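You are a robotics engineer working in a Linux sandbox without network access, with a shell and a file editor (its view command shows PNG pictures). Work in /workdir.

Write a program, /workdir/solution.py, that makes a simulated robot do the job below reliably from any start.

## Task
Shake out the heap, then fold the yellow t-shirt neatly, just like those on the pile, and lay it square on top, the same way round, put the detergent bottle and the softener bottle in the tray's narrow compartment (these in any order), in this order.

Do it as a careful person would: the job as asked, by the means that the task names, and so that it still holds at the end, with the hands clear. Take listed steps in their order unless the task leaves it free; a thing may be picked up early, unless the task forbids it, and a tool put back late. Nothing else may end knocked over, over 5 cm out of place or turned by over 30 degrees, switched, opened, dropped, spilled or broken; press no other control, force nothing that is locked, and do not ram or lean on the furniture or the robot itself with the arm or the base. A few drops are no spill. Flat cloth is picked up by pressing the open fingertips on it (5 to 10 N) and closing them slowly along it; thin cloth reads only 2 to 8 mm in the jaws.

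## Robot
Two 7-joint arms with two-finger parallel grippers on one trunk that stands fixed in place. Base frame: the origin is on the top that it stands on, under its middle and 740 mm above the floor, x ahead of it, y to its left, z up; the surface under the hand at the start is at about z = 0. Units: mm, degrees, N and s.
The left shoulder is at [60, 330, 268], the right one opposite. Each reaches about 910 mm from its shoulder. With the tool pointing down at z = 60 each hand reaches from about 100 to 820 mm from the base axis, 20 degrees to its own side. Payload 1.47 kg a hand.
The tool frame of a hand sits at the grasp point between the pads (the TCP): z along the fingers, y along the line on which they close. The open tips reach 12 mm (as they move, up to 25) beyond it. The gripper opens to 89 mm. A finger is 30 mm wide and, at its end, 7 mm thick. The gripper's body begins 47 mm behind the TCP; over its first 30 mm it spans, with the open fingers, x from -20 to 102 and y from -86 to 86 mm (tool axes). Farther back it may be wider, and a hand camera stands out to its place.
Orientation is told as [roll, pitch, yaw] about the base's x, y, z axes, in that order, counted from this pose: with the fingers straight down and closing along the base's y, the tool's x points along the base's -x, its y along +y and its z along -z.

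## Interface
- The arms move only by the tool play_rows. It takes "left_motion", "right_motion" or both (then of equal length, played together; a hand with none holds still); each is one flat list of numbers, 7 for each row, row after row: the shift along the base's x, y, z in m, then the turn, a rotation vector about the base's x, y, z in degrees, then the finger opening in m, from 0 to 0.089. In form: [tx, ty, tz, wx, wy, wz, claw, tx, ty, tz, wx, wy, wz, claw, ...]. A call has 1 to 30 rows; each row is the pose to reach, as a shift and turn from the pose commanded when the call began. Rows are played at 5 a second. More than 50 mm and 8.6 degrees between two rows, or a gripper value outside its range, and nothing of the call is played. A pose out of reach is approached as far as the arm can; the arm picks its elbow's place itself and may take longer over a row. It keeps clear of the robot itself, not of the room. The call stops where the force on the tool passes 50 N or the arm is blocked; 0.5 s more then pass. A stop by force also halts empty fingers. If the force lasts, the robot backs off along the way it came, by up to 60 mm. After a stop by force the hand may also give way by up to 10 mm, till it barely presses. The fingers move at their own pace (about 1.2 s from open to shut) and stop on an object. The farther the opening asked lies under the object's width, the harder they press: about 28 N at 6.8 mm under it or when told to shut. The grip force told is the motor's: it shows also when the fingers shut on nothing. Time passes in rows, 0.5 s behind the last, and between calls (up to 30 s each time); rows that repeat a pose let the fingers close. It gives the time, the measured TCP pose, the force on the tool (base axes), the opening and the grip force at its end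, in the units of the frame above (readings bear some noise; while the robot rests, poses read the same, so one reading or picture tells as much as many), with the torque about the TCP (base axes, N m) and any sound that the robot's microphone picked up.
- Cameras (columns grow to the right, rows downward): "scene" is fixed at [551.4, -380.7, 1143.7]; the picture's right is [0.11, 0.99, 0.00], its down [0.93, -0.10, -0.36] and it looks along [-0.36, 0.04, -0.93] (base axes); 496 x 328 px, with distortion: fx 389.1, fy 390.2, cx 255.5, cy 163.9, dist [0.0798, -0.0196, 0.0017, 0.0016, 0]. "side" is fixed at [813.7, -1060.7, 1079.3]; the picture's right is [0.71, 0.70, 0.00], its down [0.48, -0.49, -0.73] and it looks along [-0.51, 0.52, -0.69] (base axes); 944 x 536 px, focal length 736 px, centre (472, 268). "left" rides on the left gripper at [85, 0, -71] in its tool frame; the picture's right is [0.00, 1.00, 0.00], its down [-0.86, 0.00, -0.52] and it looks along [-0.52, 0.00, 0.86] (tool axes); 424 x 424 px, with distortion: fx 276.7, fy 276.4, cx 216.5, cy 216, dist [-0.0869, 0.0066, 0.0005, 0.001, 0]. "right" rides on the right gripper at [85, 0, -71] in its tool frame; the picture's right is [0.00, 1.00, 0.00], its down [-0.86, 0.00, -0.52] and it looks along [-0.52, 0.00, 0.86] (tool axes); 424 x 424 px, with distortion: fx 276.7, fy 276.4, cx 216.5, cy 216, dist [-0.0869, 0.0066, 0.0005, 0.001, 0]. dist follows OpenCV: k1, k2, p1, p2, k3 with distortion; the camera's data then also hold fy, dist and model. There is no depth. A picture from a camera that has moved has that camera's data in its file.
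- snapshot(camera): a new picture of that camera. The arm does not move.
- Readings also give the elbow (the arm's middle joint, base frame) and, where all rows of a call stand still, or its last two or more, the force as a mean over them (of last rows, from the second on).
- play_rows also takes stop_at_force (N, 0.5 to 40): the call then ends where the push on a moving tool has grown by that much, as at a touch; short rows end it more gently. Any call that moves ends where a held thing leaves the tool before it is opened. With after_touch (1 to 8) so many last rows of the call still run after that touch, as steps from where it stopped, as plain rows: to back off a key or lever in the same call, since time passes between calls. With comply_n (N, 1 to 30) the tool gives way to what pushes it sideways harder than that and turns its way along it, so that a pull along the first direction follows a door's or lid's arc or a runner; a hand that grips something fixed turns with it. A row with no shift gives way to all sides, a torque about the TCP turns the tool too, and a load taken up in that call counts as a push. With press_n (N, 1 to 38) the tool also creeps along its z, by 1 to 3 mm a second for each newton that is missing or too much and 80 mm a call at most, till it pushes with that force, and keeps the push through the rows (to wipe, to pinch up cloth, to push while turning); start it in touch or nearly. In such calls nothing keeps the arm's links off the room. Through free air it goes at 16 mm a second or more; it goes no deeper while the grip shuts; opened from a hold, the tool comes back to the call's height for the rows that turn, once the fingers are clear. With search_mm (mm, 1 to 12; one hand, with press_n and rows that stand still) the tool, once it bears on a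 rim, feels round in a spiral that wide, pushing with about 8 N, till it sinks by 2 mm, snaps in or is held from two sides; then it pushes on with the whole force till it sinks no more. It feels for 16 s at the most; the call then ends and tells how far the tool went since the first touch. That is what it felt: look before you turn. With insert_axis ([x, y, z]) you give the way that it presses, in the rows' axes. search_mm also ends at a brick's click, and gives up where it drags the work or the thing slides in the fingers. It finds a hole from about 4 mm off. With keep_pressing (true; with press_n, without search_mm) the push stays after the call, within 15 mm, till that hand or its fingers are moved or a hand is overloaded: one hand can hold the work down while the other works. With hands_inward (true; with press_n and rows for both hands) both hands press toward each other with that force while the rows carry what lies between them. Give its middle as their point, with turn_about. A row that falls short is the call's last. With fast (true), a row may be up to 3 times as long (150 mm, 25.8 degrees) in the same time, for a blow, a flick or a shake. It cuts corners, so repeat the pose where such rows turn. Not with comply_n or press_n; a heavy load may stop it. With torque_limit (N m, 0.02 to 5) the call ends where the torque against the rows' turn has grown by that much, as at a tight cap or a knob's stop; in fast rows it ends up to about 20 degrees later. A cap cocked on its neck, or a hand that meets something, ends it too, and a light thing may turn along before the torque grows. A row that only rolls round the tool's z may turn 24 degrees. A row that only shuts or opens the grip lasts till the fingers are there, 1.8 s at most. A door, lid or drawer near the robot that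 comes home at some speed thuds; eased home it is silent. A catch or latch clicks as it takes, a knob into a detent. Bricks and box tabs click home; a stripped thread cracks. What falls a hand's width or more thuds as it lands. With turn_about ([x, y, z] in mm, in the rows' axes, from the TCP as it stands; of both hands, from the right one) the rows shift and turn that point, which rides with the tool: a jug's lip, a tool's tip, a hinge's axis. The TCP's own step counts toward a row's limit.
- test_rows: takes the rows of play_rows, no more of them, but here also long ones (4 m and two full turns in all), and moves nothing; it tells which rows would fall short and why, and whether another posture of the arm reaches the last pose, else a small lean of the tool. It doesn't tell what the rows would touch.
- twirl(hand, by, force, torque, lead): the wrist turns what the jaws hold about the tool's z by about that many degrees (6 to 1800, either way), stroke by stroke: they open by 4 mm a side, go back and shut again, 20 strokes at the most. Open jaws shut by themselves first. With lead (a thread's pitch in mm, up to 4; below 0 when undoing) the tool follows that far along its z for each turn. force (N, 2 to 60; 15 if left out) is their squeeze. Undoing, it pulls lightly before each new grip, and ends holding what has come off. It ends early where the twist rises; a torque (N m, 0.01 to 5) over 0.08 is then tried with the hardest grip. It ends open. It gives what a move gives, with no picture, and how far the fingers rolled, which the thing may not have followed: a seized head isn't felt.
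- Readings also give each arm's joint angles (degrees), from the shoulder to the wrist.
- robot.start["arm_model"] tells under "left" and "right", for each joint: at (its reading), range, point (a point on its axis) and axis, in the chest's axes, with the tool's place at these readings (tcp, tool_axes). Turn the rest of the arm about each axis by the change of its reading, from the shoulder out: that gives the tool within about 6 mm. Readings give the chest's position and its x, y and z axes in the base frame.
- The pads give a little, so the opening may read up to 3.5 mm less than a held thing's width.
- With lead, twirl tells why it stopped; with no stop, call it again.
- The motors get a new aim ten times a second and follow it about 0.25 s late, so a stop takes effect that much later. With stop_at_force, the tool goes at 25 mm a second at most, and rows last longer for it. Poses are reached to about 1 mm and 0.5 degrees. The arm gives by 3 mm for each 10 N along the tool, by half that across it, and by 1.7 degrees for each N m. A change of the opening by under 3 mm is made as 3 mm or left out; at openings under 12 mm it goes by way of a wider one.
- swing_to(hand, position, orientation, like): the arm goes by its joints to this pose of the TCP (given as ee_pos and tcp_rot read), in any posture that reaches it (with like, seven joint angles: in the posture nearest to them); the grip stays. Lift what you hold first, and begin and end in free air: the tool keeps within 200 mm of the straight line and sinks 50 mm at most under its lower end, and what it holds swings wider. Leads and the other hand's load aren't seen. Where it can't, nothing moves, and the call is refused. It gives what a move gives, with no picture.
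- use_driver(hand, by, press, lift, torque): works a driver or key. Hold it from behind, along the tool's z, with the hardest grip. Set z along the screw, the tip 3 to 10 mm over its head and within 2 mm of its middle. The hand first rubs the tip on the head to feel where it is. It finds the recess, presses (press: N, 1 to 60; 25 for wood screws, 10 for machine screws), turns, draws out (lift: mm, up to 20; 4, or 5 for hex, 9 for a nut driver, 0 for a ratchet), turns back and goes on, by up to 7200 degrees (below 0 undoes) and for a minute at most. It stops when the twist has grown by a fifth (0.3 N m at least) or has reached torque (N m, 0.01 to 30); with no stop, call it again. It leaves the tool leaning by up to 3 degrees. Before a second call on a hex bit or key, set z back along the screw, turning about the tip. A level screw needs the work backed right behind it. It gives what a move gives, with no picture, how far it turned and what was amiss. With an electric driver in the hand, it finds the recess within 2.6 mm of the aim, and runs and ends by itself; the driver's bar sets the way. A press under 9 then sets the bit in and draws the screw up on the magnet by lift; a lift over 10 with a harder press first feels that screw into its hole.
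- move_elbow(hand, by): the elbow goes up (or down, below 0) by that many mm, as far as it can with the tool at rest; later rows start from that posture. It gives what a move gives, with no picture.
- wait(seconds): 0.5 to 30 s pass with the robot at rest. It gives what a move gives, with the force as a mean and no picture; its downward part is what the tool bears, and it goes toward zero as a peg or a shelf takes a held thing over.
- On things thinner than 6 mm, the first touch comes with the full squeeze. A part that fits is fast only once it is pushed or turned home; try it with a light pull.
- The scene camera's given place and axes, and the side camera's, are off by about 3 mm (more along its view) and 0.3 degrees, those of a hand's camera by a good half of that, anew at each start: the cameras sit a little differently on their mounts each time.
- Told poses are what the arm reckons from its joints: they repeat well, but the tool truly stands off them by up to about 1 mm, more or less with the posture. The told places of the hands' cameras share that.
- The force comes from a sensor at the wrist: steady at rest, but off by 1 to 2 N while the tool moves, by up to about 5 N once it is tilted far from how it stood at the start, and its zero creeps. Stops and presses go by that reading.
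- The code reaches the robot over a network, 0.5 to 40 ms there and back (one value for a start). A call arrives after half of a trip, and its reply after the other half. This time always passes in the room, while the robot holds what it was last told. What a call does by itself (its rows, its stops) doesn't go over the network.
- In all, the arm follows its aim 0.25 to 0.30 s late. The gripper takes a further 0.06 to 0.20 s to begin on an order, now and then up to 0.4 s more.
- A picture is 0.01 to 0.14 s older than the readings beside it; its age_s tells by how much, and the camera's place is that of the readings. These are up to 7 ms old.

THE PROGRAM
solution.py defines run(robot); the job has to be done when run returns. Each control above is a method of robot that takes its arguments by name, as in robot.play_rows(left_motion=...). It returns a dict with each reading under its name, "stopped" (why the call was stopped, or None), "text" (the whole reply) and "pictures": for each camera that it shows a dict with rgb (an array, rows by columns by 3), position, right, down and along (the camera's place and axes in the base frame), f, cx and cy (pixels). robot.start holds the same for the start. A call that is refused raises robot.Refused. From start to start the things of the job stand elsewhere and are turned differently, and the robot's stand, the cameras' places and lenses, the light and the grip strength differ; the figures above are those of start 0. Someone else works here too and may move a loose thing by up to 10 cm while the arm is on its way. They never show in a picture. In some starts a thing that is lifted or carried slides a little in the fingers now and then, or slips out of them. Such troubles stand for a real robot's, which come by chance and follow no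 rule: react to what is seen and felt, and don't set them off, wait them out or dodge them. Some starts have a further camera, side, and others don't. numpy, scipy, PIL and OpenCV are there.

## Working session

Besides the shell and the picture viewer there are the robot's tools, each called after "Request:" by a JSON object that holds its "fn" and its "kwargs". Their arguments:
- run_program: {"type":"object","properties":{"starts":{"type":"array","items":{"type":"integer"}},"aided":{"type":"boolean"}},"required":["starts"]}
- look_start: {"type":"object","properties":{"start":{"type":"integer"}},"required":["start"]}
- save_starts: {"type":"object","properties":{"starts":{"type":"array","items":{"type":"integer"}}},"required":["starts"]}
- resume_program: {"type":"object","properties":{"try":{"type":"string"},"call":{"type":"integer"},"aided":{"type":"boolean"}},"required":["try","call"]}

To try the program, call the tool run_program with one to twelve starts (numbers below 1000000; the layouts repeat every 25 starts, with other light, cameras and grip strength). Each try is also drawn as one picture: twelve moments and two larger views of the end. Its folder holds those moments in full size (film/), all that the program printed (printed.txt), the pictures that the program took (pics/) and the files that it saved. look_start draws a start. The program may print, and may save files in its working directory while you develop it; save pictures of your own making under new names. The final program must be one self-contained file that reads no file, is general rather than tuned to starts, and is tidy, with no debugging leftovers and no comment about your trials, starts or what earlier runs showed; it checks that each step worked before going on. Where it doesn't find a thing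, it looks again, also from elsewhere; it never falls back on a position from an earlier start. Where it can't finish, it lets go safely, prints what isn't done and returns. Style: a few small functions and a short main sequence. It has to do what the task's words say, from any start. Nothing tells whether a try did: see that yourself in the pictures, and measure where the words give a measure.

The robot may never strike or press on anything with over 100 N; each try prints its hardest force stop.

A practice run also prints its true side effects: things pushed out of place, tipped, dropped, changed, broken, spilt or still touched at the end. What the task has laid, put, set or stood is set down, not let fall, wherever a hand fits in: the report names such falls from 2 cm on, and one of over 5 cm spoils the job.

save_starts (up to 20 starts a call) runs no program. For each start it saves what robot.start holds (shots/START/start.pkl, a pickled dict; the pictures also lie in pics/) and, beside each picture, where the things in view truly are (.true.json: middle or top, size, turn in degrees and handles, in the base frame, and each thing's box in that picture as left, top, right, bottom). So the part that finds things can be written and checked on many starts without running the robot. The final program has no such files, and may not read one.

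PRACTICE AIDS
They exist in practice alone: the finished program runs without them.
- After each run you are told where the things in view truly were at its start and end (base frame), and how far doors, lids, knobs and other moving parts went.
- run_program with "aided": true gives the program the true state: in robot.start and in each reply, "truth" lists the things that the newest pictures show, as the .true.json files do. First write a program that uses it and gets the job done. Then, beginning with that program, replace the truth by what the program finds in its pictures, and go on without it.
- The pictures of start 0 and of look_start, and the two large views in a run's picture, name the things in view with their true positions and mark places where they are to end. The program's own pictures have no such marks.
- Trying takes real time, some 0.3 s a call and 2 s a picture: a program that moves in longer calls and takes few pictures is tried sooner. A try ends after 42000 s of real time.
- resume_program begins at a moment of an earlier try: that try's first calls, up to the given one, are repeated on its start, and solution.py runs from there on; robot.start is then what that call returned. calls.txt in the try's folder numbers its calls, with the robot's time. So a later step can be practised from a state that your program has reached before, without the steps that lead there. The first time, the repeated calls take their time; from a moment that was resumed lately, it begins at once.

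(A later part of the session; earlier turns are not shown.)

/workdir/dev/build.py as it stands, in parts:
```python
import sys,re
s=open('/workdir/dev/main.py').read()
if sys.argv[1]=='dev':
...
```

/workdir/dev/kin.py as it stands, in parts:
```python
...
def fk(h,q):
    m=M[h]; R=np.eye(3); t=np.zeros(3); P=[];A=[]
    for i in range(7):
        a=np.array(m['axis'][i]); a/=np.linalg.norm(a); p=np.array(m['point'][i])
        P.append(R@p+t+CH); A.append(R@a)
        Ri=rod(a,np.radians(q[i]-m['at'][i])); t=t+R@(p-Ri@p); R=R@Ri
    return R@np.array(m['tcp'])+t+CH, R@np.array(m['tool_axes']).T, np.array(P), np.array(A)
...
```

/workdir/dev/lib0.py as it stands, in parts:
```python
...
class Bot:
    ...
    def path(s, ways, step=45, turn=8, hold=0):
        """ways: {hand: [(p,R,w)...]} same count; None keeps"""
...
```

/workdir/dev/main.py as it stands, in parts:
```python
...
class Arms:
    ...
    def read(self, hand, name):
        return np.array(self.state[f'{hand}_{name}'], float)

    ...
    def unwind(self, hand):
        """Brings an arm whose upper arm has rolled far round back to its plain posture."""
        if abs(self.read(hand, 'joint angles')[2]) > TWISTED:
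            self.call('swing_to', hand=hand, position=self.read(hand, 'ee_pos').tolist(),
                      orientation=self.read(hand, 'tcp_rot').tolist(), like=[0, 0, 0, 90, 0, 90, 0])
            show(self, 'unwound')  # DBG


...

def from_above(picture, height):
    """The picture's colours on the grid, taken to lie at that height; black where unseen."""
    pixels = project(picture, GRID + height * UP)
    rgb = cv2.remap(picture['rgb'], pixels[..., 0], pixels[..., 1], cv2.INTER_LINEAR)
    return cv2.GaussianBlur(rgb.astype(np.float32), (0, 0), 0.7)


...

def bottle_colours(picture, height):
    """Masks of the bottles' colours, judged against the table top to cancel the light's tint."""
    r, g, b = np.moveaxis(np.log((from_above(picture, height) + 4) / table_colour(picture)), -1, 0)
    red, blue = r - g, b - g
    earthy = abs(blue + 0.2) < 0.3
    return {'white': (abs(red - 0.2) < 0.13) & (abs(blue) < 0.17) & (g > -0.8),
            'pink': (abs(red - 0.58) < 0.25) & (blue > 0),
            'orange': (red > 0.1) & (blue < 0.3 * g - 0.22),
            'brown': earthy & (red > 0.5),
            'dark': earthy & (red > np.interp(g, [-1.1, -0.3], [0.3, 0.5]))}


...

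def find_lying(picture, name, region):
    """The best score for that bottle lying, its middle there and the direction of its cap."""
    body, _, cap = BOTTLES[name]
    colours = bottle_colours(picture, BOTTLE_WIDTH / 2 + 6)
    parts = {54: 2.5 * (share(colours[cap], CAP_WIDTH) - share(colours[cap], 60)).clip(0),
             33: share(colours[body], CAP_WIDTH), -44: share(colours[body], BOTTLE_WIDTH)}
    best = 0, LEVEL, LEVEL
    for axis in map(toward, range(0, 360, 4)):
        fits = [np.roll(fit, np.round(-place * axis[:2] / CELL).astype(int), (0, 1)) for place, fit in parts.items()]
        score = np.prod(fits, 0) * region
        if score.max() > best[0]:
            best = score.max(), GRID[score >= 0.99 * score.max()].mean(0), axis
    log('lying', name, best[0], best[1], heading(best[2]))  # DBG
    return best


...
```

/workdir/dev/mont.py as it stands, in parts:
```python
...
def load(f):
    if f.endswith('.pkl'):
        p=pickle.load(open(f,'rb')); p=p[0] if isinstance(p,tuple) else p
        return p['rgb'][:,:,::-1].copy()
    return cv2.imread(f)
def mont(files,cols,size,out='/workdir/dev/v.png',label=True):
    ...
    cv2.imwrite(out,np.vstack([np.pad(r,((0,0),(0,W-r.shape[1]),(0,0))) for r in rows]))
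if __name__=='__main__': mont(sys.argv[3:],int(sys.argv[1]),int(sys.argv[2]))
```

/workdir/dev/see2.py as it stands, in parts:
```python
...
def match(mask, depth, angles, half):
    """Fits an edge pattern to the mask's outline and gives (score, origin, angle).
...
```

```bash
cd /workdir/dev; R=../runs/028_start360; python3 mont.py 3 500 $R/bottles4.pkl $R/bottles5.pkl $R/bottles6.pkl $R/bottles10.pkl $R/bottles11.pkl $R/bottles12.pkl; grep -n "^MOVED\|^lying" $R/log.txt | head -40
```

```text
181:MOVED detergent bottle [ 412. -630.   64.] [ 288. -131.   24.] 90 -142.0
187:lying softener bottle 0.09 [ 296. -644.    0.] -156.0
188:lying softener bottle 0.0 [ 288. -138.    0.] -56.0
189:lying softener bottle 0.63 [ 280. -658.    0.] -128.0
190:lying detergent bottle 0 [0. 0. 0.] 0.0
191:lying detergent bottle 0.5 [ 300. -120.    0.] 140.0
192:lying detergent bottle 0.18 [ 288. -124.    0.] 128.0
195:lying softener bottle 0.0 [ 288. -622.    0.] -68.0
209:MOVED detergent bottle [ 288. -131.   24.] [234. -59.  24.] 90 -145.0
210:MOVED softener bottle [ 294. -642.   64.] [ 286. -119.   98.] 12 -78.0
221:MOVED detergent bottle [234. -59.  24.] [90. 78. 24.] 90 -125.0
222:MOVED softener bottle [ 286. -119.   98.] [195. 192.  68.] 0 -87.0
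247:lying softener bottle 0.0 [ 152. -380.    0.] 152.0
248:lying softener bottle 0.37 [184. 192.   0.] 172.0
249:lying softener bottle 0.12 [159.3 235.3   0. ] 128.0
250:lying detergent bottle 0 [0. 0. 0.] 0.0
251:lying detergent bottle 0.08 [488. 202.   0.] 88.0
252:lying detergent bottle 0.14 [224. 191.   0.] 28.0
269:lying softener bottle 0.0 [ 146. -360.    0.] 164.0
270:lying softener bottle 0.35 [184. 195.   0.] 176.0
271:lying softener bottle 0.07 [150. 234.   0.] 136.0
272:lying detergent bottle 0 [0. 0. 0.] 0.0
273:lying detergent bottle 0.08 [488. 204.   0.] 88.0
274:lying detergent bottle 0.15 [224. 187.   0.] 24.0
291:lying softener bottle 0.0 [ 150. -318.    0.] -132.0
292:lying softener bottle 0.37 [184. 195.   0.] 176.0
293:lying softener bottle 0.08 [148. 230.   0.] 128.0
294:lying detergent bottle 0 [0. 0. 0.] 0.0
295:lying detergent bottle 0.08 [488. 203.   0.] 88.0
296:lying detergent bottle 0.13 [224. 188.   0.] 24.0
313:lying softener bottle 0.0 [ 160. -316.    0.] -128.0
314:lying softener bottle 0.37 [184. 194.   0.] 176.0
315:lying softener bottle 0.07 [148. 232.   0.] 128.0
316:lying detergent bottle 0 [0. 0. 0.] 0.0
317:lying detergent bottle 0.07 [488. 204.   0.] 88.0
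318:lying detergent bottle 0.13 [224. 190.   0.] 24.0
335:lying softener bottle 0 [0. 0. 0.] 0.0
336:lying softener bottle 0.36 [184. 192.   0.] 172.0
337:lying softener bottle 0.07 [148. 230.   0.] 128.0
338:lying detergent bottle 0 [0. 0. 0.] 0.0
```

View /workdir/dev/v.png

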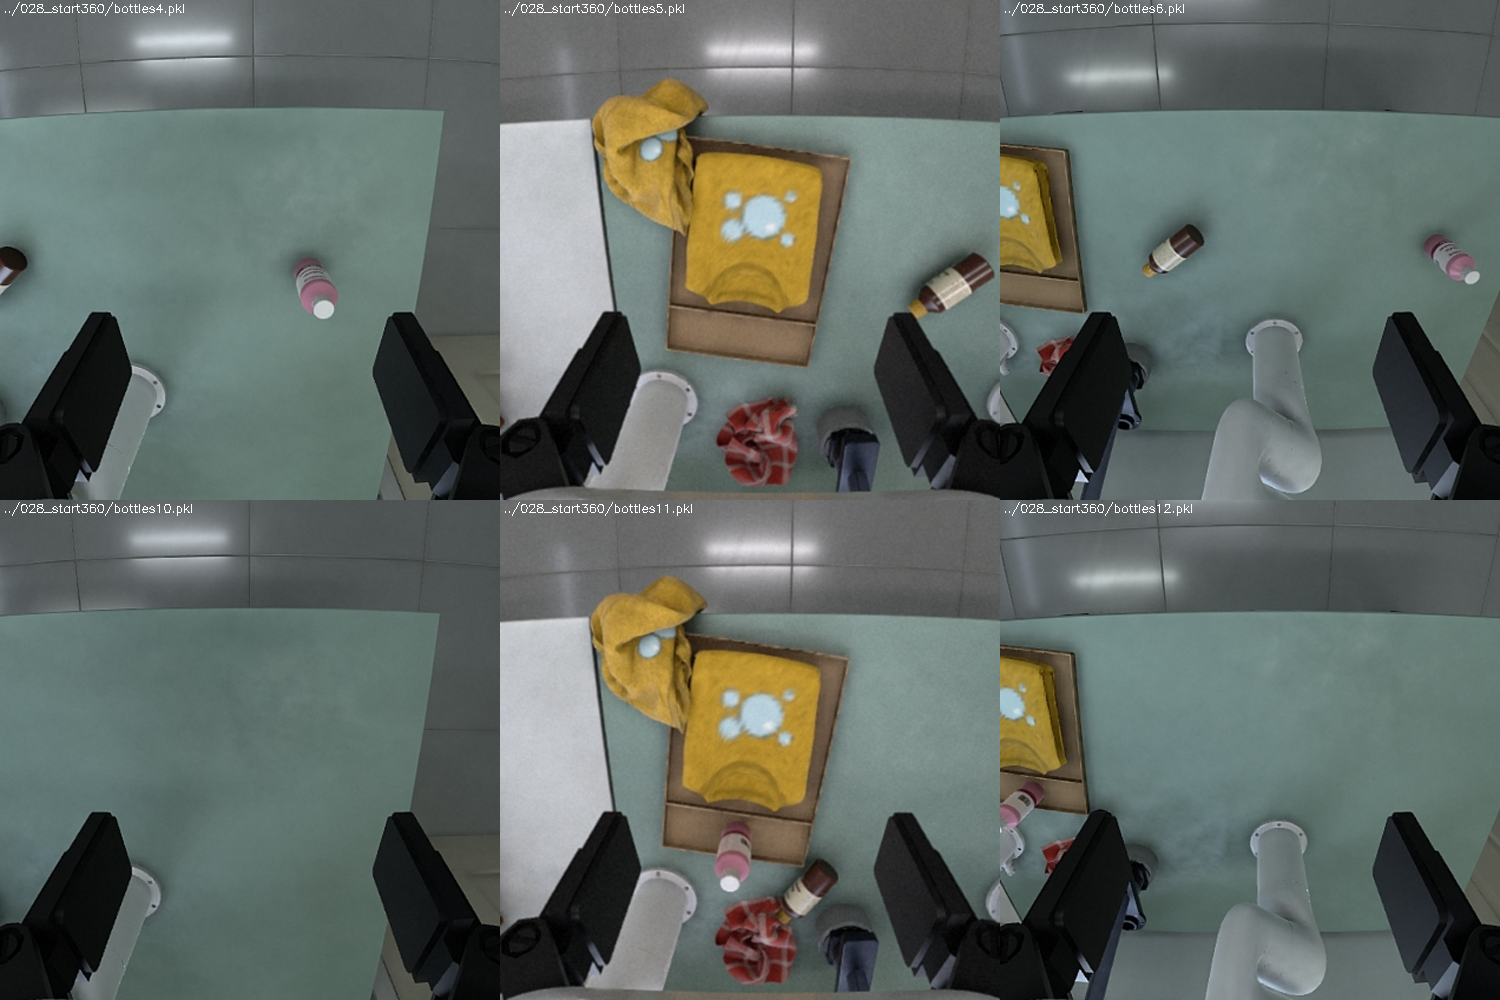

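```bash
cd /workdir; grep -l "TOPPLE" runs/*/log.txt; cat > dev/ly.py <<'EOF'
import sys,glob,pickle,numpy as np,cv2,os
sys.path.insert(0,'/workdir/dev')
from mont import mont
import subprocess
src=open('/workdir/dev/main.py').read()
src=''.join(l.replace('#REL ','') for l in src.splitlines(True) if '# DBG' not in l)
g={}; exec(src,g)
def cases():
    out=[]
    for d in sorted(glob.glob('/workdir/runs/0*')):
        lg=d+'/log.txt'
        if not os.path.exists(lg): continue
        t=open(lg).read()
        if not any(l.startswith('MOVED') and l.split()[-2] in('90','89','91') for l in t.split('\n')): continue
        for f in sorted(glob.glob(d+'/bottles*.pkl')+glob.glob(d+'/over*.pkl')):
            p,tr=pickle.load(open(f,'rb'))
            for th in tr or []:
                if 'bottle' in th['name'] and th['centre'][2]<35: out.append((f,th['name'],np.array(th['centre'],float),th))
    return out
if __name__=='__main__':
    ims=[]; seen=set()
    for f,name,c,th in cases():
        p,_=pickle.load(open(f,'rb'))
        uv=g['project'](p,c[None])[0]
        if not (40<uv[0]<384 and 20<uv[1]<300): continue
        key=(f.split('/')[-2],name,tuple((c//10).tolist()),tuple((np.array(p['position'])//50).tolist()))
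        if key in seen: continue
        seen.add(key)
        reg=np.linalg.norm(g['GRID']-c*[1,1,0],axis=-1)<100
        s,m,a=g['find_lying'](p,name,reg)
        print(f[14:],name[:4],c[:2],'score %.2f err %.0f'%(s,np.linalg.norm(m[:2]-c[:2])),round(g['heading'](a)))
        col=g['bottle_colours'](p,30); body,_,cap=g['BOTTLES'][name]
        i,j=int((c[0]+260)/2),int((c[1]+860)/2); w=np.s_[i-45:i+45,j-45:j+45]
        rgb=g['from_above'](p,30)[w]; rgb=np.clip(rgb*255/np.percentile(rgb,99.5),0,255).astype(np.uint8)[:,:,::-1]
        mk=np.zeros_like(rgb); mk[col[body][w]]=(0,0,255); mk[col[cap][w],1]=255
        im=cv2.resize(np.hstack([rgb,mk]),None,fx=1.7,fy=1.7); cv2.putText(im,'%s %.2f'%(f[18:].replace('start','')[:-4],s),(2,12),0,0.4,(255,255,255),1); ims.append(im)
    mont(ims[:40],5,306)
EOF
python3 dev/ly.py
```

```text
runs/023_start140/log.txt
runs/023_start141/log.txt
runs/023_start142/log.txt
runs/023_start143/log.txt
runs/023_start144/log.txt
runs/023_start145/log.txt
runs/023_start146/log.txt
runs/023_start147/log.txt
023_start140/bottles16.pkl dete [ 394. -449.] score 0.67 err 4 88
023_start140/bottles18.pkl dete [ 394. -449.] score 1.12 err 2 92
023_start140/over4.pkl dete [ 394. -449.] score 0.93 err 2 88
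023_start146/bottles12.pkl dete [ 369. -132.] score 0.82 err 4 -24
023_start146/bottles18.pkl dete [ 380. -180.] score 0.65 err 11 88
023_start146/over2.pkl dete [ 369. -132.] score 1.29 err 5 -24
023_start146/over4.pkl dete [ 367. -131.] score 1.29 err 4 -16
023_start146/over6.pkl dete [ 380. -180.] score 0.80 err 6 84
023_start147/bottles10.pkl soft [ 400. -443.] score 1.54 err 2 -92
023_start147/bottles12.pkl soft [ 400. -443.] score 1.13 err 3 -92
023_start147/over.pkl soft [ 400. -443.] score 1.44 err 2 -92
024_start150/bottles9.pkl dete [ 433. -240.] score 0.51 err 9 96
024_start150/over3.pkl dete [ 433. -240.] score 0.82 err 2 88
027_start326/bottles7.pkl dete [ 319. -585.] score 0.59 err 3 144
027_start326/bottles9.pkl dete [ 319. -585.] score 0.57 err 14 148
027_start326/over.pkl dete [ 319. -585.] score 0.69 err 1 144
028_start354/bottles4.pkl dete [ 586. -713.] score 0.85 err 6 -60
028_start354/over2.pkl dete [ 586. -713.] score 0.57 err 6 -60
028_start356/bottles7.pkl soft [ 306. -737.] score 0.94 err 4 -76
028_start356/over.pkl soft [ 306. -737.] score 1.28 err 4 -80
028_start360/bottles12.pkl dete [90. 78.] score 0.00 err 100 64
028_start360/bottles5.pkl dete [ 288. -131.] score 0.50 err 16 140
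028_start360/bottles6.pkl dete [ 288. -131.] score 0.18 err 7 128
```

View /workdir/dev/v.png

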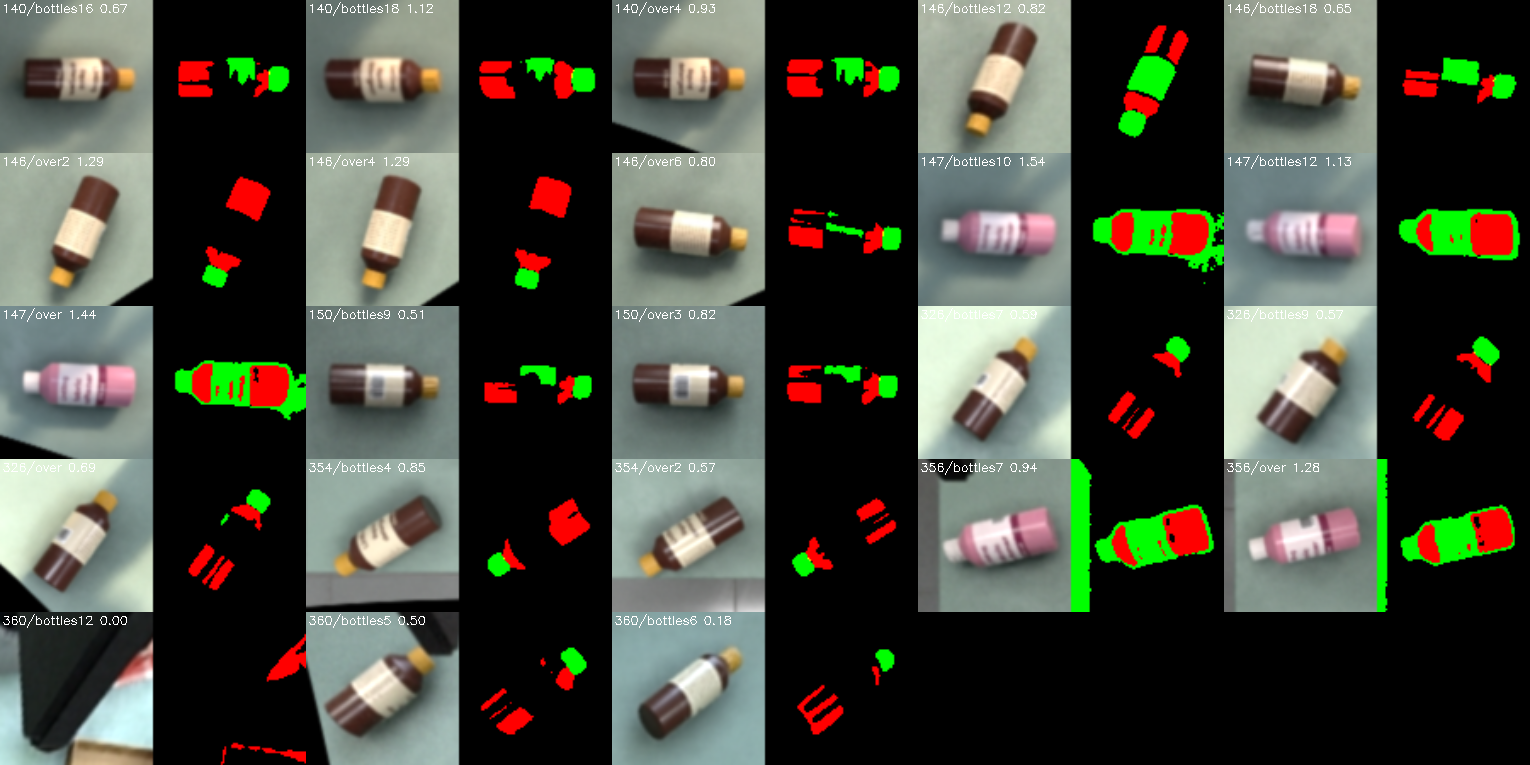

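```bash
cd /workdir; for f in runs/024_start15? runs/025_start* runs/027_start* runs/028_start*; do awk -v n=$f '/^STOP.*left the tool/{r=$6; getline; getline; getline; print n, "slip row", r, $0; want=1; next} want&&/^MOVED/{print "      ",$0; want=0}' $f/log.txt; done | cut -c1-120 | sed 's/runs\///; s/F \[.*//' 
```

```text
024_start150 slip row 12    r [ 378. -640.  103.] -79 [-0.  0.] 
024_start150 slip row 24    r [ 440. -330.  103.] -102 [0. 0.] 
       MOVED detergent bottle [ 376. -638.   64.] [ 433. -240.   24.] 90 178.0
024_start155 slip row 23    r [294. -21. 103.] 95 [-0.  0.] 
       MOVED softener bottle [298. -98.  98.] [296.   0.  35.] 79 -50.0
025_start163 slip row 13    r [ 480. -526.  102.] 90 [0. 0.] 
       MOVED detergent bottle [ 518. -627.   64.] [ 285. -115.   97.] 0 -134.0
025_start163 slip row 28    r [ 424. -493.  103.] 90 [-0. -0.] 
       MOVED softener bottle [ 437. -654.   64.] [ 436. -627.   64.] 0 -81.0
025_start168 slip row 1    r [ 414. -654.  102.] -90 [-0.  0.] 
       MOVED detergent bottle [ 415. -653.   64.] [ 415. -657.   64.] 0 81.0
025_start170 slip row 6    r [ 286. -116.  103.] 90 [ 0. -0.] 
       MOVED softener bottle [ 369. -638.   64.] [ 347. -216.   64.] 0 -82.0
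025_start170 slip row 1    r [ 346. -211.  103.] 90 [ 0. -0.] 
       MOVED softener bottle [ 348. -214.   64.] [ 285. -118.   98.] 0 -82.0
027_start326 slip row 11    r [ 380. -658.  103.] -12 [-0.  0.] 
       MOVED detergent bottle [ 380. -658.   64.] [ 319. -585.   24.] 90 -126.0
027_start328 slip row 16    r [ 439. -649.  104.] 29 [-0. -0.] 
027_start328 slip row 10    r [ 439. -650.  103.] -17 [-0. -0.] 
       MOVED softener bottle [ 439. -651.   64.] [ 285. -113.   99.] 0 56.0
027_start330 slip row 1    r [ 514. -642.  104.] -90 [0. 0.] 
       MOVED detergent bottle [ 513. -639.   64.] [ 521. -642.   64.] 0 116.0
027_start330 slip row 1    r [ 374. -633.  103.] -90 [0. 0.] 
       MOVED softener bottle [ 374. -628.   64.] [ 378. -628.   64.] 0 99.0
027_start330 slip row 8    r [ 379. -634.  104.] -31 [ 0. -0.] 
       MOVED softener bottle [ 378. -628.   64.] [ 373. -631.   64.] 0 132.0
027_start330 slip row 1    r [ 374. -635.  103.] -90 [ 0. -0.] 
       MOVED softener bottle [ 373. -631.   64.] [ 379. -634.   64.] 0 134.0
027_start330 slip row 1    r [ 380. -638.  103.] -90 [0. 0.] 
       MOVED softener bottle [ 379. -634.   64.] [ 382. -635.   64.] 0 135.0
027_start332 slip row 6    r [ 322. -178.  103.] 90 [-0.  0.] 
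       MOVED detergent bottle [ 557. -633.   64.] [ 391. -293.   64.] 0 -99.0
027_start332 slip row 30    r [ 410. -332.  104.] 90 [0. 0.] 
       MOVED softener bottle [ 368. -634.   64.] [ 392. -473.   64.] 0 -96.0
027_start336 slip row 1    r [ 292. -634.  103.] -86 [-0. -0.] 
       MOVED softener bottle [ 289. -636.   64.] [ 285. -117.   99.] 0 -117.0
028_start351 slip row 12    r [ 263. -630.  103.] 0 [-0.  0.] 
       MOVED softener bottle [ 267. -630.   64.] [ 263. -630.   64.] 0 127.0
028_start351 slip row 30    r [ 377. -394.  103.] 90 [-0. -1.] 
       MOVED softener bottle [ 263. -630.   64.] [ 328. -480.   64.] 0 -131.0
028_start351 slip row 13    r [ 326. -480.  103.] 4 [0. 0.] 
       MOVED softener bottle [ 326. -480.   64.] [ 285. -114.   98.] 0 115.0
028_start352 slip row 5    r [212.  15. 103.] 90 [ 0. -0.] 
       MOVED softener bottle [ 284. -118.   97.] [268. -89.  64.] 0 -65.0
028_start352 slip row 1    r [ 270. -115.  103.] 90 [-0. -0.] 
       MOVED softener bottle [268. -89.  64.] [ 270. -103.   64.] 0 -64.0
028_start354 slip row 27    r [ 491. -519.  103.] 90 [-0. -0.] 
       MOVED detergent bottle [ 539. -630.   64.] [ 586. -713.   24.] 90 -148.0
028_start354 slip row 22    r [ 356. -645.  103.] 76 [-0. -0.] 
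       MOVED softener bottle [ 355. -644.   64.] [ 284. -119.   99.] 0 86.0
028_start356 slip row 8    r [ 288. -650.  103.] -33 [-0. -0.] 
       MOVED softener bottle [ 287. -651.   64.] [ 306. -737.   24.] 90 -167.0
028_start358 slip row 1    r [ 430. -513.  396.] 15 [ 0. -0.] 
028_start358 slip row 21    r [ 373. -268.  103.] 90 [ 0. -0.] 
       MOVED detergent bottle [ 506. -631.   64.] [ 428. -388.   64.] 0 171.0
028_start358 slip row 14    r [ 386. -649.  103.] 18 [0. 0.] 
       MOVED softener bottle [ 387. -647.   64.] [ 384. -649.   64.] 0 162.0
028_start360 slip row 24    r [ 285. -115.  104.] 90 [0. 0.] 
       MOVED detergent bottle [ 412. -630.   64.] [ 288. -131.   24.] 90 -142.0
028_start361 slip row 30    r [ 410. -330.  103.] 90 [0. 0.] 
       MOVED detergent bottle [ 431. -633.   64.] [ 412. -346.   64.] 0 -117.0
028_start361 slip row 23    r [ 410. -345.  103.] 88 [-0.  0.] 
       MOVED detergent bottle [ 411. -344.   64.] [ 285. -114.   99.] 1 -144.0
```

```bash
cd /workdir; grep -n "^MOVED\|^STOP\|^FAILED\|^TIME\|^   r\|^lying" runs/028_start354/log.txt | awk -F: '$1>150' | cut -c1-150 | head -90
```

```text
169:TIME gripped 283.7 7108 call 152
171:   r [ 539. -635.   67.] -90 [ 0. -0.] F [-0.3  0.7  0.5] w 46.9 q [-20  28 -14 104   8  49  52]
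172:STOP 154 stopped in row 27 (right hand): the held thing left the tool; the commanded pose is now the measured one
173:TIME stop 290.4 7130 call 154
175:   r [ 491. -519.  103.] 90 [-0. -0.] F [ 0.2  0.5 -0.1] w 40.3 q [ -40    8   17  125   -4   47 -111]
176:FAILED stopped in row 27 (right hand): the held thing left the tool; the commanded pose is now the measured one
177:TIME failed 290.4 7130 call 154
179:   r [ 491. -519.  103.] 90 [-0. -0.] F [ 0.2  0.5 -0.1] w 40.3 q [ -40    8   17  125   -4   47 -111]
181:MOVED detergent bottle [ 539. -630.   64.] [ 586. -713.   24.] 90 -148.0
187:lying softener bottle 0.01 [ 366. -644.    0.] -140.0
188:lying softener bottle 0.21 [146. 138.   0.] -64.0
189:lying softener bottle 0.54 [ 354. -652.    0.] -120.0
190:lying detergent bottle 0.85 [ 592. -714.    0.] -60.0
191:lying detergent bottle 0.0 [350. 120.   0.] -76.0
192:lying detergent bottle 0.03 [513.  64.   0.] 12.0
195:lying softener bottle 0.0 [ 358. -682.    0.] 92.0
198:lying detergent bottle 0.57 [ 592. -714.    0.] -60.0
199:TIME gripped 309.4 7176 call 168
201:   r [ 592. -714.   10.] -60 [-2. 12.] F [ 0.6  0.5 -0.1] w 46.5 q [-46  62  14  54  -5  75  24]
202:TIME upright 318.5 7205 call 170
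204:   r [ 380. -200.  100.] 120 [-35.  60.] F [ 0.   0.5 -2.2] w 45.9 q [ -30   27   19  124   39   87 -152]
205:STOP 171 stopped in row 4 (right hand): the force on the tool changed by as much as was asked; the commanded pose now lies on the row's line, as f
206:TIME stop 320.6 7212 call 171
208:   r [ 380. -200.   70.] 120 [-35.  60.] F [-0.4  0.   0.6] w 46.5 q [ -29   31   19  123   38   84 -154]
209:TIME down 320.6 7212 call 171
211:   r [ 380. -200.   70.] 120 [-35.  60.] F [-0.4  0.   0.6] w 46.5 q [ -29   31   19  123   38   84 -154]
213:MOVED detergent bottle [ 586. -713.   24.] [ 391. -219.   64.] 0 76.0
228:TIME gripped 341.7 7263 call 183
230:   r [ 393. -217.   68.] 90 [0. 0.] F [-0.3  0.6  0. ] w 46.9 q [-17 -11  37 152  11  38 -80]
232:MOVED detergent bottle [ 391. -219.   64.] [ 285. -118.   98.] 1 77.0
235:STOP 190 stopped in row 5 (right hand): the force on the tool changed by as much as was asked; the commanded pose now lies on the row's line, as f
236:TIME stop 351.7 7299 call 190
238:   r [299. 181.  72.] 92 [0. 0.] F [-0.1  0.3 -2.1] w 46.9 q [ 24  37  49 102 -34  56  -6]
239:TIME down 351.7 7299 call 190
241:   r [299. 181.  72.] 92 [0. 0.] F [-0.1  0.3 -2.1] w 46.9 q [ 24  37  49 102 -34  56  -6]
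243:MOVED detergent bottle [ 285. -118.   98.] [300. 179.  68.] 0 79.0
264:TIME gripped 372.8 7343 call 204
266:   r [ 356. -645.   68.] -90 [0. 0.] F [-0.5  0.3 -0.1] w 46.9 q [-50   5   3 136   0  39  43]
267:STOP 206 stopped in row 22 (right hand): the held thing left the tool; the commanded pose is now the measured one
268:TIME stop 378.4 7360 call 206
270:   r [ 356. -645.  103.] 76 [-0. -0.] F [-0.2  0.4  0. ] w 39.9 q [ -48    1    1  133    0   45 -123]
271:FAILED stopped in row 22 (right hand): the held thing left the tool; the commanded pose is now the measured one
272:TIME failed 378.4 7360 call 206
274:   r [ 356. -645.  103.] 76 [-0. -0.] F [-0.2  0.4  0. ] w 39.9 q [ -48    1    1  133    0   45 -123]
281:lying softener bottle 0.01 [ 366. -647.    0.] -140.0
282:lying softener bottle 0.19 [146. 137.   0.] -56.0
283:lying softener bottle 0.55 [ 354. -656.    0.] -120.0
284:lying detergent bottle 0 [0. 0. 0.] 0.0
285:lying detergent bottle 0.15 [310. 190.   0.] 180.0
286:lying detergent bottle 0.15 [308. 166.   0.] 16.0
289:lying softener bottle 0.0 [ 360. -692.    0.] 100.0
302:TIME gripped 399.8 7409 call 221
304:   r [ 356. -648.   68.] -90 [0. 0.] F [-0.2  0.5  0.5] w 46.9 q [-66   6  19 135  -3  39  45]
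306:MOVED softener bottle [ 355. -644.   64.] [ 284. -119.   99.] 0 86.0
309:STOP 228 stopped in row 5 (right hand): the force on the tool changed by as much as was asked; the commanded pose now lies on the row's line, as f
310:TIME stop 416.6 7461 call 228
312:   r [300.  92.  72.] 92 [0. 0.] F [-0.1  0.7 -2.3] w 46.9 q [-52 -40 106 120  47  57 -64]
313:TIME down 416.6 7461 call 228
315:   r [300.  92.  72.] 92 [0. 0.] F [-0.1  0.7 -2.3] w 46.9 q [-52 -40 106 120  47  57 -64]
317:MOVED softener bottle [ 284. -119.   99.] [301.  87.  68.] 0 87.0
320:TIME unwound 426.0 7483 call 233
322:   r [ 481. -278.  463.] 0 [4. 0.] F [0.1 0.7 0.2] w 88.8 q [  5  -7   2  82   0 101   7]
326:TIME final 426.0 7485 call 235
328:   r [ 481. -278.  463.] 0 [4. 0.] F [0.1 0.7 0.2] w 88.8 q [  5  -7   2  82   0 101   7]
```

```bash
cd /workdir/dev; python3 - <<'EOF'
import kin,numpy as np,glob,re
np.set_printoptions(suppress=True,precision=0)
for q in ([-10,-45,62,155,41,66,-16],[9,-41,-61,166,-44,58,-58],[10,-43,-58,163,-39,65,-59],[-8,-36,53,155,35,54,-74],[-52,-40,106,120,47,57,-64]):
    p,R,P,A=kin.fk('right',np.array(q,float)); print(q,'elbow',P[3],'tcp',p)
rows=[]
for f in glob.glob('/workdir/runs/02[4578]_start*/log.txt'):
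    L=open(f).read().split('\n'); nf=0
    for i,l in enumerate(L):
        if l.startswith('FAILED') and 'held thing' not in l: nf+=1
        m=re.match(r'   ([lr]) \[(.*?)\].* q \[(.*)\]',l)
        if m:
            h={'l':'left','r':'right'}[m.group(1)]; q=np.array(m.group(3).split(),float)
            P=kin.fk(h,q)[2]; rows.append((P[3][0],f[14:26],nf,h,L[i-(1 if h=='left' else 2)].split()[1],m.group(2),q,P[3]))
rows.sort(key=lambda r:r[0])
for r in rows[:40]: print('%.0f'%r[0],*r[1:])
EOF
grep -h "leant\|touched" ../runs/0*/log.txt | sort | uniq -c; grep -l "leant" ../runs/0*/log.txt
```

```text
[-10, -45, 62, 155, 41, 66, -16] elbow [-119. -251.  493.] tcp [ 231. -115.  115.]
[9, -41, -61, 166, -44, 58, -58] elbow [-104. -402.  506.] tcp [ 217. -487.   64.]
[10, -43, -58, 163, -39, 65, -59] elbow [-109. -405.  501.] tcp [ 217. -484.   86.]
[-8, -36, 53, 155, 35, 54, -74] elbow [ -79. -268.  524.] tcp [ 284. -114.  129.]
[-52, -40, 106, 120, 47, 57, -64] elbow [ -23. -142.  483.] tcp [298.  97.  98.]
-119 028_start353 5 right stop  227. -115.   91. [-10. -45.  62. 155.  41.  66. -16.] [-119. -251.  493.]
-119 028_start353 6 right failed  227. -115.   91. [-10. -45.  62. 155.  41.  66. -16.] [-119. -251.  493.]
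-109 028_start357 5 right stop  212. -480.   59. [ 10. -43. -58. 163. -39.  65. -59.] [-109. -405.  501.]
-104 028_start357 4 right stop  214. -482.   40. [  9. -41. -61. 166. -44.  58. -58.] [-104. -402.  506.]
-104 028_start357 5 right failed  214. -482.   40. [  9. -41. -61. 166. -44.  58. -58.] [-104. -402.  506.]
-102 025_start170 0 right stop  286. -116.  103. [-18. -44.  61. 154.  44.  60. -81.] [-102. -229.  496.]
-102 025_start170 0 right failed  286. -116.  103. [-18. -44.  61. 154.  44.  60. -81.] [-102. -229.  496.]
-99 028_start352 3 left over 309. 313. 387. [ 149.   52. -133.  125.  -13.   97.    0.] [-99. 189. 477.]
-97 028_start353 3 left pinched 198. -57.   4. [148.  45. -75. 137.  63.  50.  44.] [-97. 172. 466.]
-95 027_start332 3 left pinched 219. -29.   2. [147.  46. -78. 140.  65.  50.  20.] [-95. 168. 464.]
-90 025_start131 1 right pinched 220. -36.   3. [-26. -40.  95. 151.  64.  46.  11.] [ -90. -199.  490.]
-84 025_start167 0 right stop 187.  99.  73. [-29. -40.  98. 128.  49.  57. -42.] [ -84. -190.  488.]
-84 025_start167 0 right down 187.  99.  73. [-29. -40.  98. 128.  49.  57. -42.] [ -84. -190.  488.]
-79 028_start360 6 right stop  285. -115.  104. [ -8. -36.  53. 155.  35.  54. -74.] [ -79. -268.  524.]
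-79 028_start360 6 right failed  285. -115.  104. [ -8. -36.  53. 155.  35.  54. -74.] [ -79. -268.  524.]
-76 025_start163 0 right stop 287.  84.  76. [-45. -56.  94. 122.  61.  70. -70.] [ -76. -120.  429.]
-76 025_start163 0 right down 287.  84.  76. [-45. -56.  94. 122.  61.  70. -70.] [ -76. -120.  429.]
-67 027_start334 4 right stop 208. 101.  74. [-34. -38. 100. 127.  47.  56. -48.] [ -67. -182.  493.]
-67 027_start334 4 right down 208. 101.  74. [-34. -38. 100. 127.  47.  56. -48.] [ -67. -182.  493.]
-65 028_start352 3 right stop  270. -115.  103. [  5. -32.  42. 158.  28.  51. -66.] [ -65. -306.  537.]
-65 028_start352 3 right failed  270. -115.  103. [  5. -32.  42. 158.  28.  51. -66.] [ -65. -306.  537.]
-65 027_start331 1 left pinched 191. -75.   2. [-38. -38. 112. 134.  55.  44.  48.] [-65. 171. 487.]
-60 028_start352 3 right stop 212.  15. 103. [ -8. -29.  73. 142.  35.  53. -51.] [ -60. -262.  532.]
-60 028_start352 3 right failed 212.  15. 103. [ -8. -29.  73. 142.  35.  53. -51.] [ -60. -262.  532.]
-60 028_start352 3 left stop 308. 245.  54. [ 149.   40. -122.  166.   46.   50.  -14.] [-60. 206. 510.]
-57 028_start353 4 left failed 415. 155. 364. [ 153.   38. -141.  119.   20.   78.    8.] [-57. 233. 524.]
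-56 027_start331 2 left failed 415. 155. 364. [-19. -35.  36. 119.  15.  76.  12.] [-56. 257. 532.]
-54 027_start331 3 right stop 185. 143.  73. [-40. -37. 109. 120.  44.  56. -33.] [ -54. -170.  492.]
-54 027_start331 3 right down 185. 143.  73. [-40. -37. 109. 120.  44.  56. -33.] [ -54. -170.  492.]
-53 025_start167 0 right stop 203. 188.  72. [-48. -46. 111. 108.  49.  62. -37.] [ -53. -131.  458.]
-53 025_start167 0 right down 203. 188.  72. [-48. -46. 111. 108.  49.  62. -37.] [ -53. -131.  458.]
-50 027_start325 3 left failed 415. 155. 365. [ 131.   53. -133.  116.   37.   88.   -7.] [-50. 144. 473.]
-48 027_start326 1 left stop 371. 477. 330. [ 34. -39. -40. 120. -24.  91.  26.] [-48. 444. 521.]
-48 027_start326 1 left down 371. 477. 330. [ 34. -39. -40. 120. -24.  91.  26.] [-48. 444. 521.]
-48 027_start325 3 left pinched 415. 155. 364. [ 131.   52. -133.  116.   37.   88.   -7.] [-48. 147. 477.]
-47 027_start331 3 left pinched 415. 154. 365. [ -8. -31.  28. 119.   9.  75.  18.] [-47. 290. 543.]
-46 028_start360 6 left stop 369. 480. 329. [ 19. -33. -32. 120. -17.  88.  18.] [-46. 396. 538.]
-46 028_start360 6 left down 369. 480. 329. [ 19. -33. -32. 120. -17.  88.  18.] [-46. 396. 538.]
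-46 027_start335 1 left stop 370. 480. 330. [ 33. -38. -40. 119. -23.  91.  24.] [-46. 439. 524.]
-46 027_start335 1 left down 370. 480. 330. [ 33. -38. -40. 119. -23.  91.  24.] [-46. 439. 524.]
      1 TEXT the right forearm leant on something, up to 11 N
      1 TEXT the right forearm leant on something, up to 30 N
      1 TEXT the right forearm leant on something, up to 56 N
      1 TEXT the right forearm leant on something, up to 80 N
      1 TEXT the right forearm leant on something, up to 83 N
      1 TEXT the right upper arm leant on something, up to 63 N
../runs/007_start14/log.txt
../runs/028_start353/log.txt
../runs/028_start357/log.txt
```

```bash
cd /workdir/dev; R=../runs/028_start357; python3 mont.py 5 310 $R/A.pkl $R/B.pkl $R/heap3.pkl $R/drag3.pkl $R/A2.pkl $R/A3.pkl $R/A4.pkl $R/A5.pkl $R/B2.pkl $R/heap5.pkl $R/drag5.pkl $R/A6.pkl $R/A7.pkl $R/A8.pkl $R/A9.pkl; sed -n 50,125p $R/log.txt | cut -c1-170; grep -h -A2 "TIME unwound" ../runs/02[578]*/log.txt | grep "^   r" | cut -c1-120 | awk '{print $2,$3,$4,$5, $(NF-7),$(NF-6),$(NF-5),$(NF-4),$(NF-3),$(NF-2),$(NF-1),$NF}' | sort | uniq | head -30
```

```text
   r [ 190. -367.  451.] -91 [-33.   9.] F [ 0.3  0.3 -0.5] w 3.0 q [-43 -28  17 101   0 140  61]
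TRUTH hem_side [[212, -116, 447], [212, -389, 436], [170, -421, 124], [227, -90, 123], [196, -254, 67]] {'top_z': 465.0, 'lies_open': 0.13}
PIC hem_side call 59
TIME laid B 123.1 3482 call 60
   l [ 613. -143.   20.] 90 [ 4. -4.] F [-0.3  0.  -0.1] w 3.0 q [ 49  62 -16  54  17  59 123]
   r [ 614. -367.   19.] -91 [0. 0.] F [-0.1  0.1 -0.1] w 3.0 q [-32  35  32 107 -25  45 103]
TRUTH B [[640, -107, 6], [644, -400, 2], [337, -429, 5], [347, -102, 1], [232, -244, 2]] {'top_z': 36.0, 'lies_open': 0.87}
PIC B call 64
FAILED the front of the shirt does not show
TIME failed 130.1 3527 call 64
   l [415. 155. 365.] 0 [14.  1.] F [-0.2  0.2 -0.4] w 88.9 q [ 63 -29 -23 118 -21  79  44]
   r [ 481. -280.  464.] 0 [4. 0.] F [-0.1  0.2  0.1] w 88.9 q [-34  -9  35  82   5 101   2]
TRUTH find [[640, -107, 6], [644, -400, 2], [337, -429, 5], [347, -102, 1], [232, -244, 2]] {'top_z': 36.0, 'lies_open': 0.87}
PIC find5 call 66
TRUTH find [[640, -107, 6], [644, -400, 2], [337, -429, 5], [347, -102, 1], [232, -244, 2]] {'top_z': 36.0, 'lies_open': 0.87}
PIC find6 call 68
TRUTH heap [[640, -107, 6], [644, -400, 2], [337, -429, 5], [347, -102, 1], [232, -244, 2]] {'top_z': 36.0, 'lies_open': 0.87}
PIC heap3 call 70
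TIME pinched 146.1 3752 call 73
   l [370. 480. 330.] 26 [0. 0.] F [-0.2 -0.3 -0.2] w 88.9 q [ 44 -44 -45 119 -30  95  31]
   r [ 631. -112.    2.] -64 [ 0. -0.] F [-1.  -0.6  7.1] w 2.7 q [  6  43  18  92 -17  48  95]
TRUTH drag [[367, -538, 72], [321, -285, 43], [424, -220, 4], [301, -296, 1], [346, -149, 2]] {'top_z': 83.0, 'lies_open': 0.32}
PIC drag3 call 78
TIME pinched 163.8 4153 call 81
   l [ 385. -126.    4.] -13 [ 0. -1.] F [-0.9 -1.6  6.7] w 1.9 q [ 87  39 -36 106  32  45  21]
   r [ 362. -540.   66.] 20 [ 0. -0.] F [-0.2  0.4 -0.1] w 2.7 q [-21  -6 -14 149  -2  37 -53]
span 397.79 0.5
span 427.79 0.8
span 442.79 0.95
span 457.79 1.65
TRUTH A [[214, -506, 22], [228, -236, 1], [406, -62, 2], [331, -275, 1], [236, -84, 2]] {'top_z': 32.0, 'lies_open': 0.43}
PIC A2 call 90
hem 0.65 [ 360. -220.    0.] 156.0
TIME pinched 190.4 4699 call 93
   l [402. -73.   2.] -68 [-0. -0.] F [-1.7  0.   7. ] w 2.3 q [ 175  -51 -118  111  -56   55   17]
   r [ 206. -506.    4.] -16 [-4.  6.] F [0.5 0.7 5.7] w 3.0 q [-38 -15 -15 170  -7  31 -30]
span 450.17 0.4
span 480.17 0.65
span 495.17 0.8
span 510.17 1.55
TRUTH A [[440, -557, 10], [419, -336, 8], [509, -39, 5], [430, -405, 1], [433, -178, 2]] {'top_z': 44.0, 'lies_open': 0.32}
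PIC A3 call 103
hem 0.54 [ 498. -360.    0.] 178.0
TIME pinched 212.6 5123 call 106
   l [510. -54.   3.] -49 [ 0. -1.] F [-1.9 -0.6  7.6] w 4.6 q [ 170  -68 -110   94  -68   70   28]
   r [ 446. -547.    2.] 2 [ 0. -0.] F [0.2 2.2 7.5] w 2.7 q [-21  16  -8 135   5  29 -35]
span 472.71 0.45
span 502.71 1.0
span 517.71 1.5
span 532.71 2.3
TRUTH A [[518, -552, 30], [444, -433, 7], [476, -147, 12], [449, -513, 1], [488, -279, 2]] {'top_z': 41.0, 'lies_open': 0.3}
PIC A4 call 116
hem 0.65 [ 544. -452.    0.] 176.0
FAILED the hem does not show
TIME failed 225.3 5329 call 116
   l [415. 155. 364.] 0 [15.  1.] F [ 0.   0.  -0.3] w 88.9 q [109 -50 -45 116 -47  97  66]
   r [ 482. -279.  463.] 0 [ 4. -0.] F [-0.3  0.4  0.1] w 88.9 q [  0  -6   7  81   0 102   6]
TRUTH find [[518, -552, 30], [444, -433, 7], [476, -147, 12], [449, -513, 1], [488, -279, 2]] {'top_z': 41.0, 'lies_open': 0.3}
PIC find7 call 118
TRUTH find [[518, -552, 30], [444, -433, 7], [476, -147, 12], [449, -513, 1], [488, -279, 2]] {'top_z': 41.0, 'lies_open': 0.3}
PIC find8 call 120
TRUTH heap [[518, -552, 30], [444, -433, 7], [476, -147, 12], [449, -513, 1], [488, -279, 2]] {'top_z': 41.0, 'lies_open': 0.3}
PIC heap4 call 122
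TIME pinched 235.7 5403 call 125
   l [370. 481. 330.] 25 [-0.  0.] F [ 0.   0.2 -0.3] w 88.9 q [ 78 -73 -45 114 -51 120  56]
   r [ 478. -152.    2.] 16 [ 0. -0.] F [-1.1 -0.8  7.8] w 2.3 q [ 18  18   5 133  -4  30  10]
TRUTH drag [[357, -229, 2], [365, -198, 49], [359, -540, 76], [444, -108, 21], [345, -320, 28]] {'top_z': 76.0, 'lies_open': 0.31}
PIC drag4 call 130
TIME pinched 258.5 5890 call 133
   l [ 439. -119.    4.] -2 [ 0. -0.] F [-0.9 -0.8  7. ] w 6.5 q [ 86  47 -44  97  40  52  24]
   r [ 360. -540.   64.] 20 [-0. -0.] F [-0.2  0.8 -0.1] w 2.3 q [ -2  -7 -34 149  -7  37 -50]
span 411.82 0.5
span 441.82 0.65
span 456.82 1.05
span 471.82 1.5
span 486.82 2.6
[ 419. -559. 367.] [ -4 -21 -26 112 -3 76 -30]
[ 420. -558. 366.] [ -4 -22 -26 113 -3 76 -29]
[ 481. -278. 463.] [ 5 -7 2 82 0 101 7]
[ 481. -280. 462.] [ 3 -7 4 82 0 101 7]
[ 481. -280. 463.] [ 3 -6 3 82 0 101 7]
[ 481. -281. 462.] [ 6 -7 0 82 0 101 6]
[ 481. -281. 464.] [ 6 -6 1 81 0 101 7]
[ 482. -278. 462.] [ 3 -6 4 82 0 101 7]
[ 482. -278. 463.] [ -1 -6 7 81 1 101 6]
[ 482. -279. 463.] [ 3 -6 4 82 0 101 7]
[ 482. -279. 463.] [ 5 -6 2 81 0 101 7]
[ 482. -279. 463.] [ 5 -7 2 82 0 101 7]
[ 482. -279. 464.] [ 4 -7 3 82 0 101 7]
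[ 482. -279. 464.] [ 5 -6 2 81 0 101 7]
[ 482. -280. 462.] [ 5 -7 2 82 0 101 6]
[ 482. -280. 463.] [ 4 -6 2 81 0 101 7]
[ 482. -280. 463.] [ 4 -6 3 81 0 101 7]
[ 482. -280. 463.] [ 4 -7 2 82 0 101 7]
[ 482. -280. 463.] [ 5 -7 1 82 0 101 7]
[ 482. -281. 463.] [ 4 -6 3 81 -1 102 7]
[ 482. -281. 463.] [ 4 -6 3 81 0 101 7]
[ 482. -281. 463.] [ 5 -6 2 81 0 102 7]
[ 482. -281. 463.] [ 6 -6 0 81 0 101 6]
[ 482. -281. 464.] [ 3 -6 4 81 0 101 7]
[ 482. -281. 464.] [ 5 -6 2 81 0 101 7]
[ 482. -281. 464.] [ 6 -7 1 81 0 101 6]
[ 482. -282. 463.] [ 6 -7 1 82 0 101 6]
[ 483. -279. 462.] [ 5 -6 2 81 0 101 6]
[ 483. -279. 463.] [ 5 -6 2 81 -1 101 7]
[ 483. -279. 463.] [ 5 -6 2 81 0 102 7]
```

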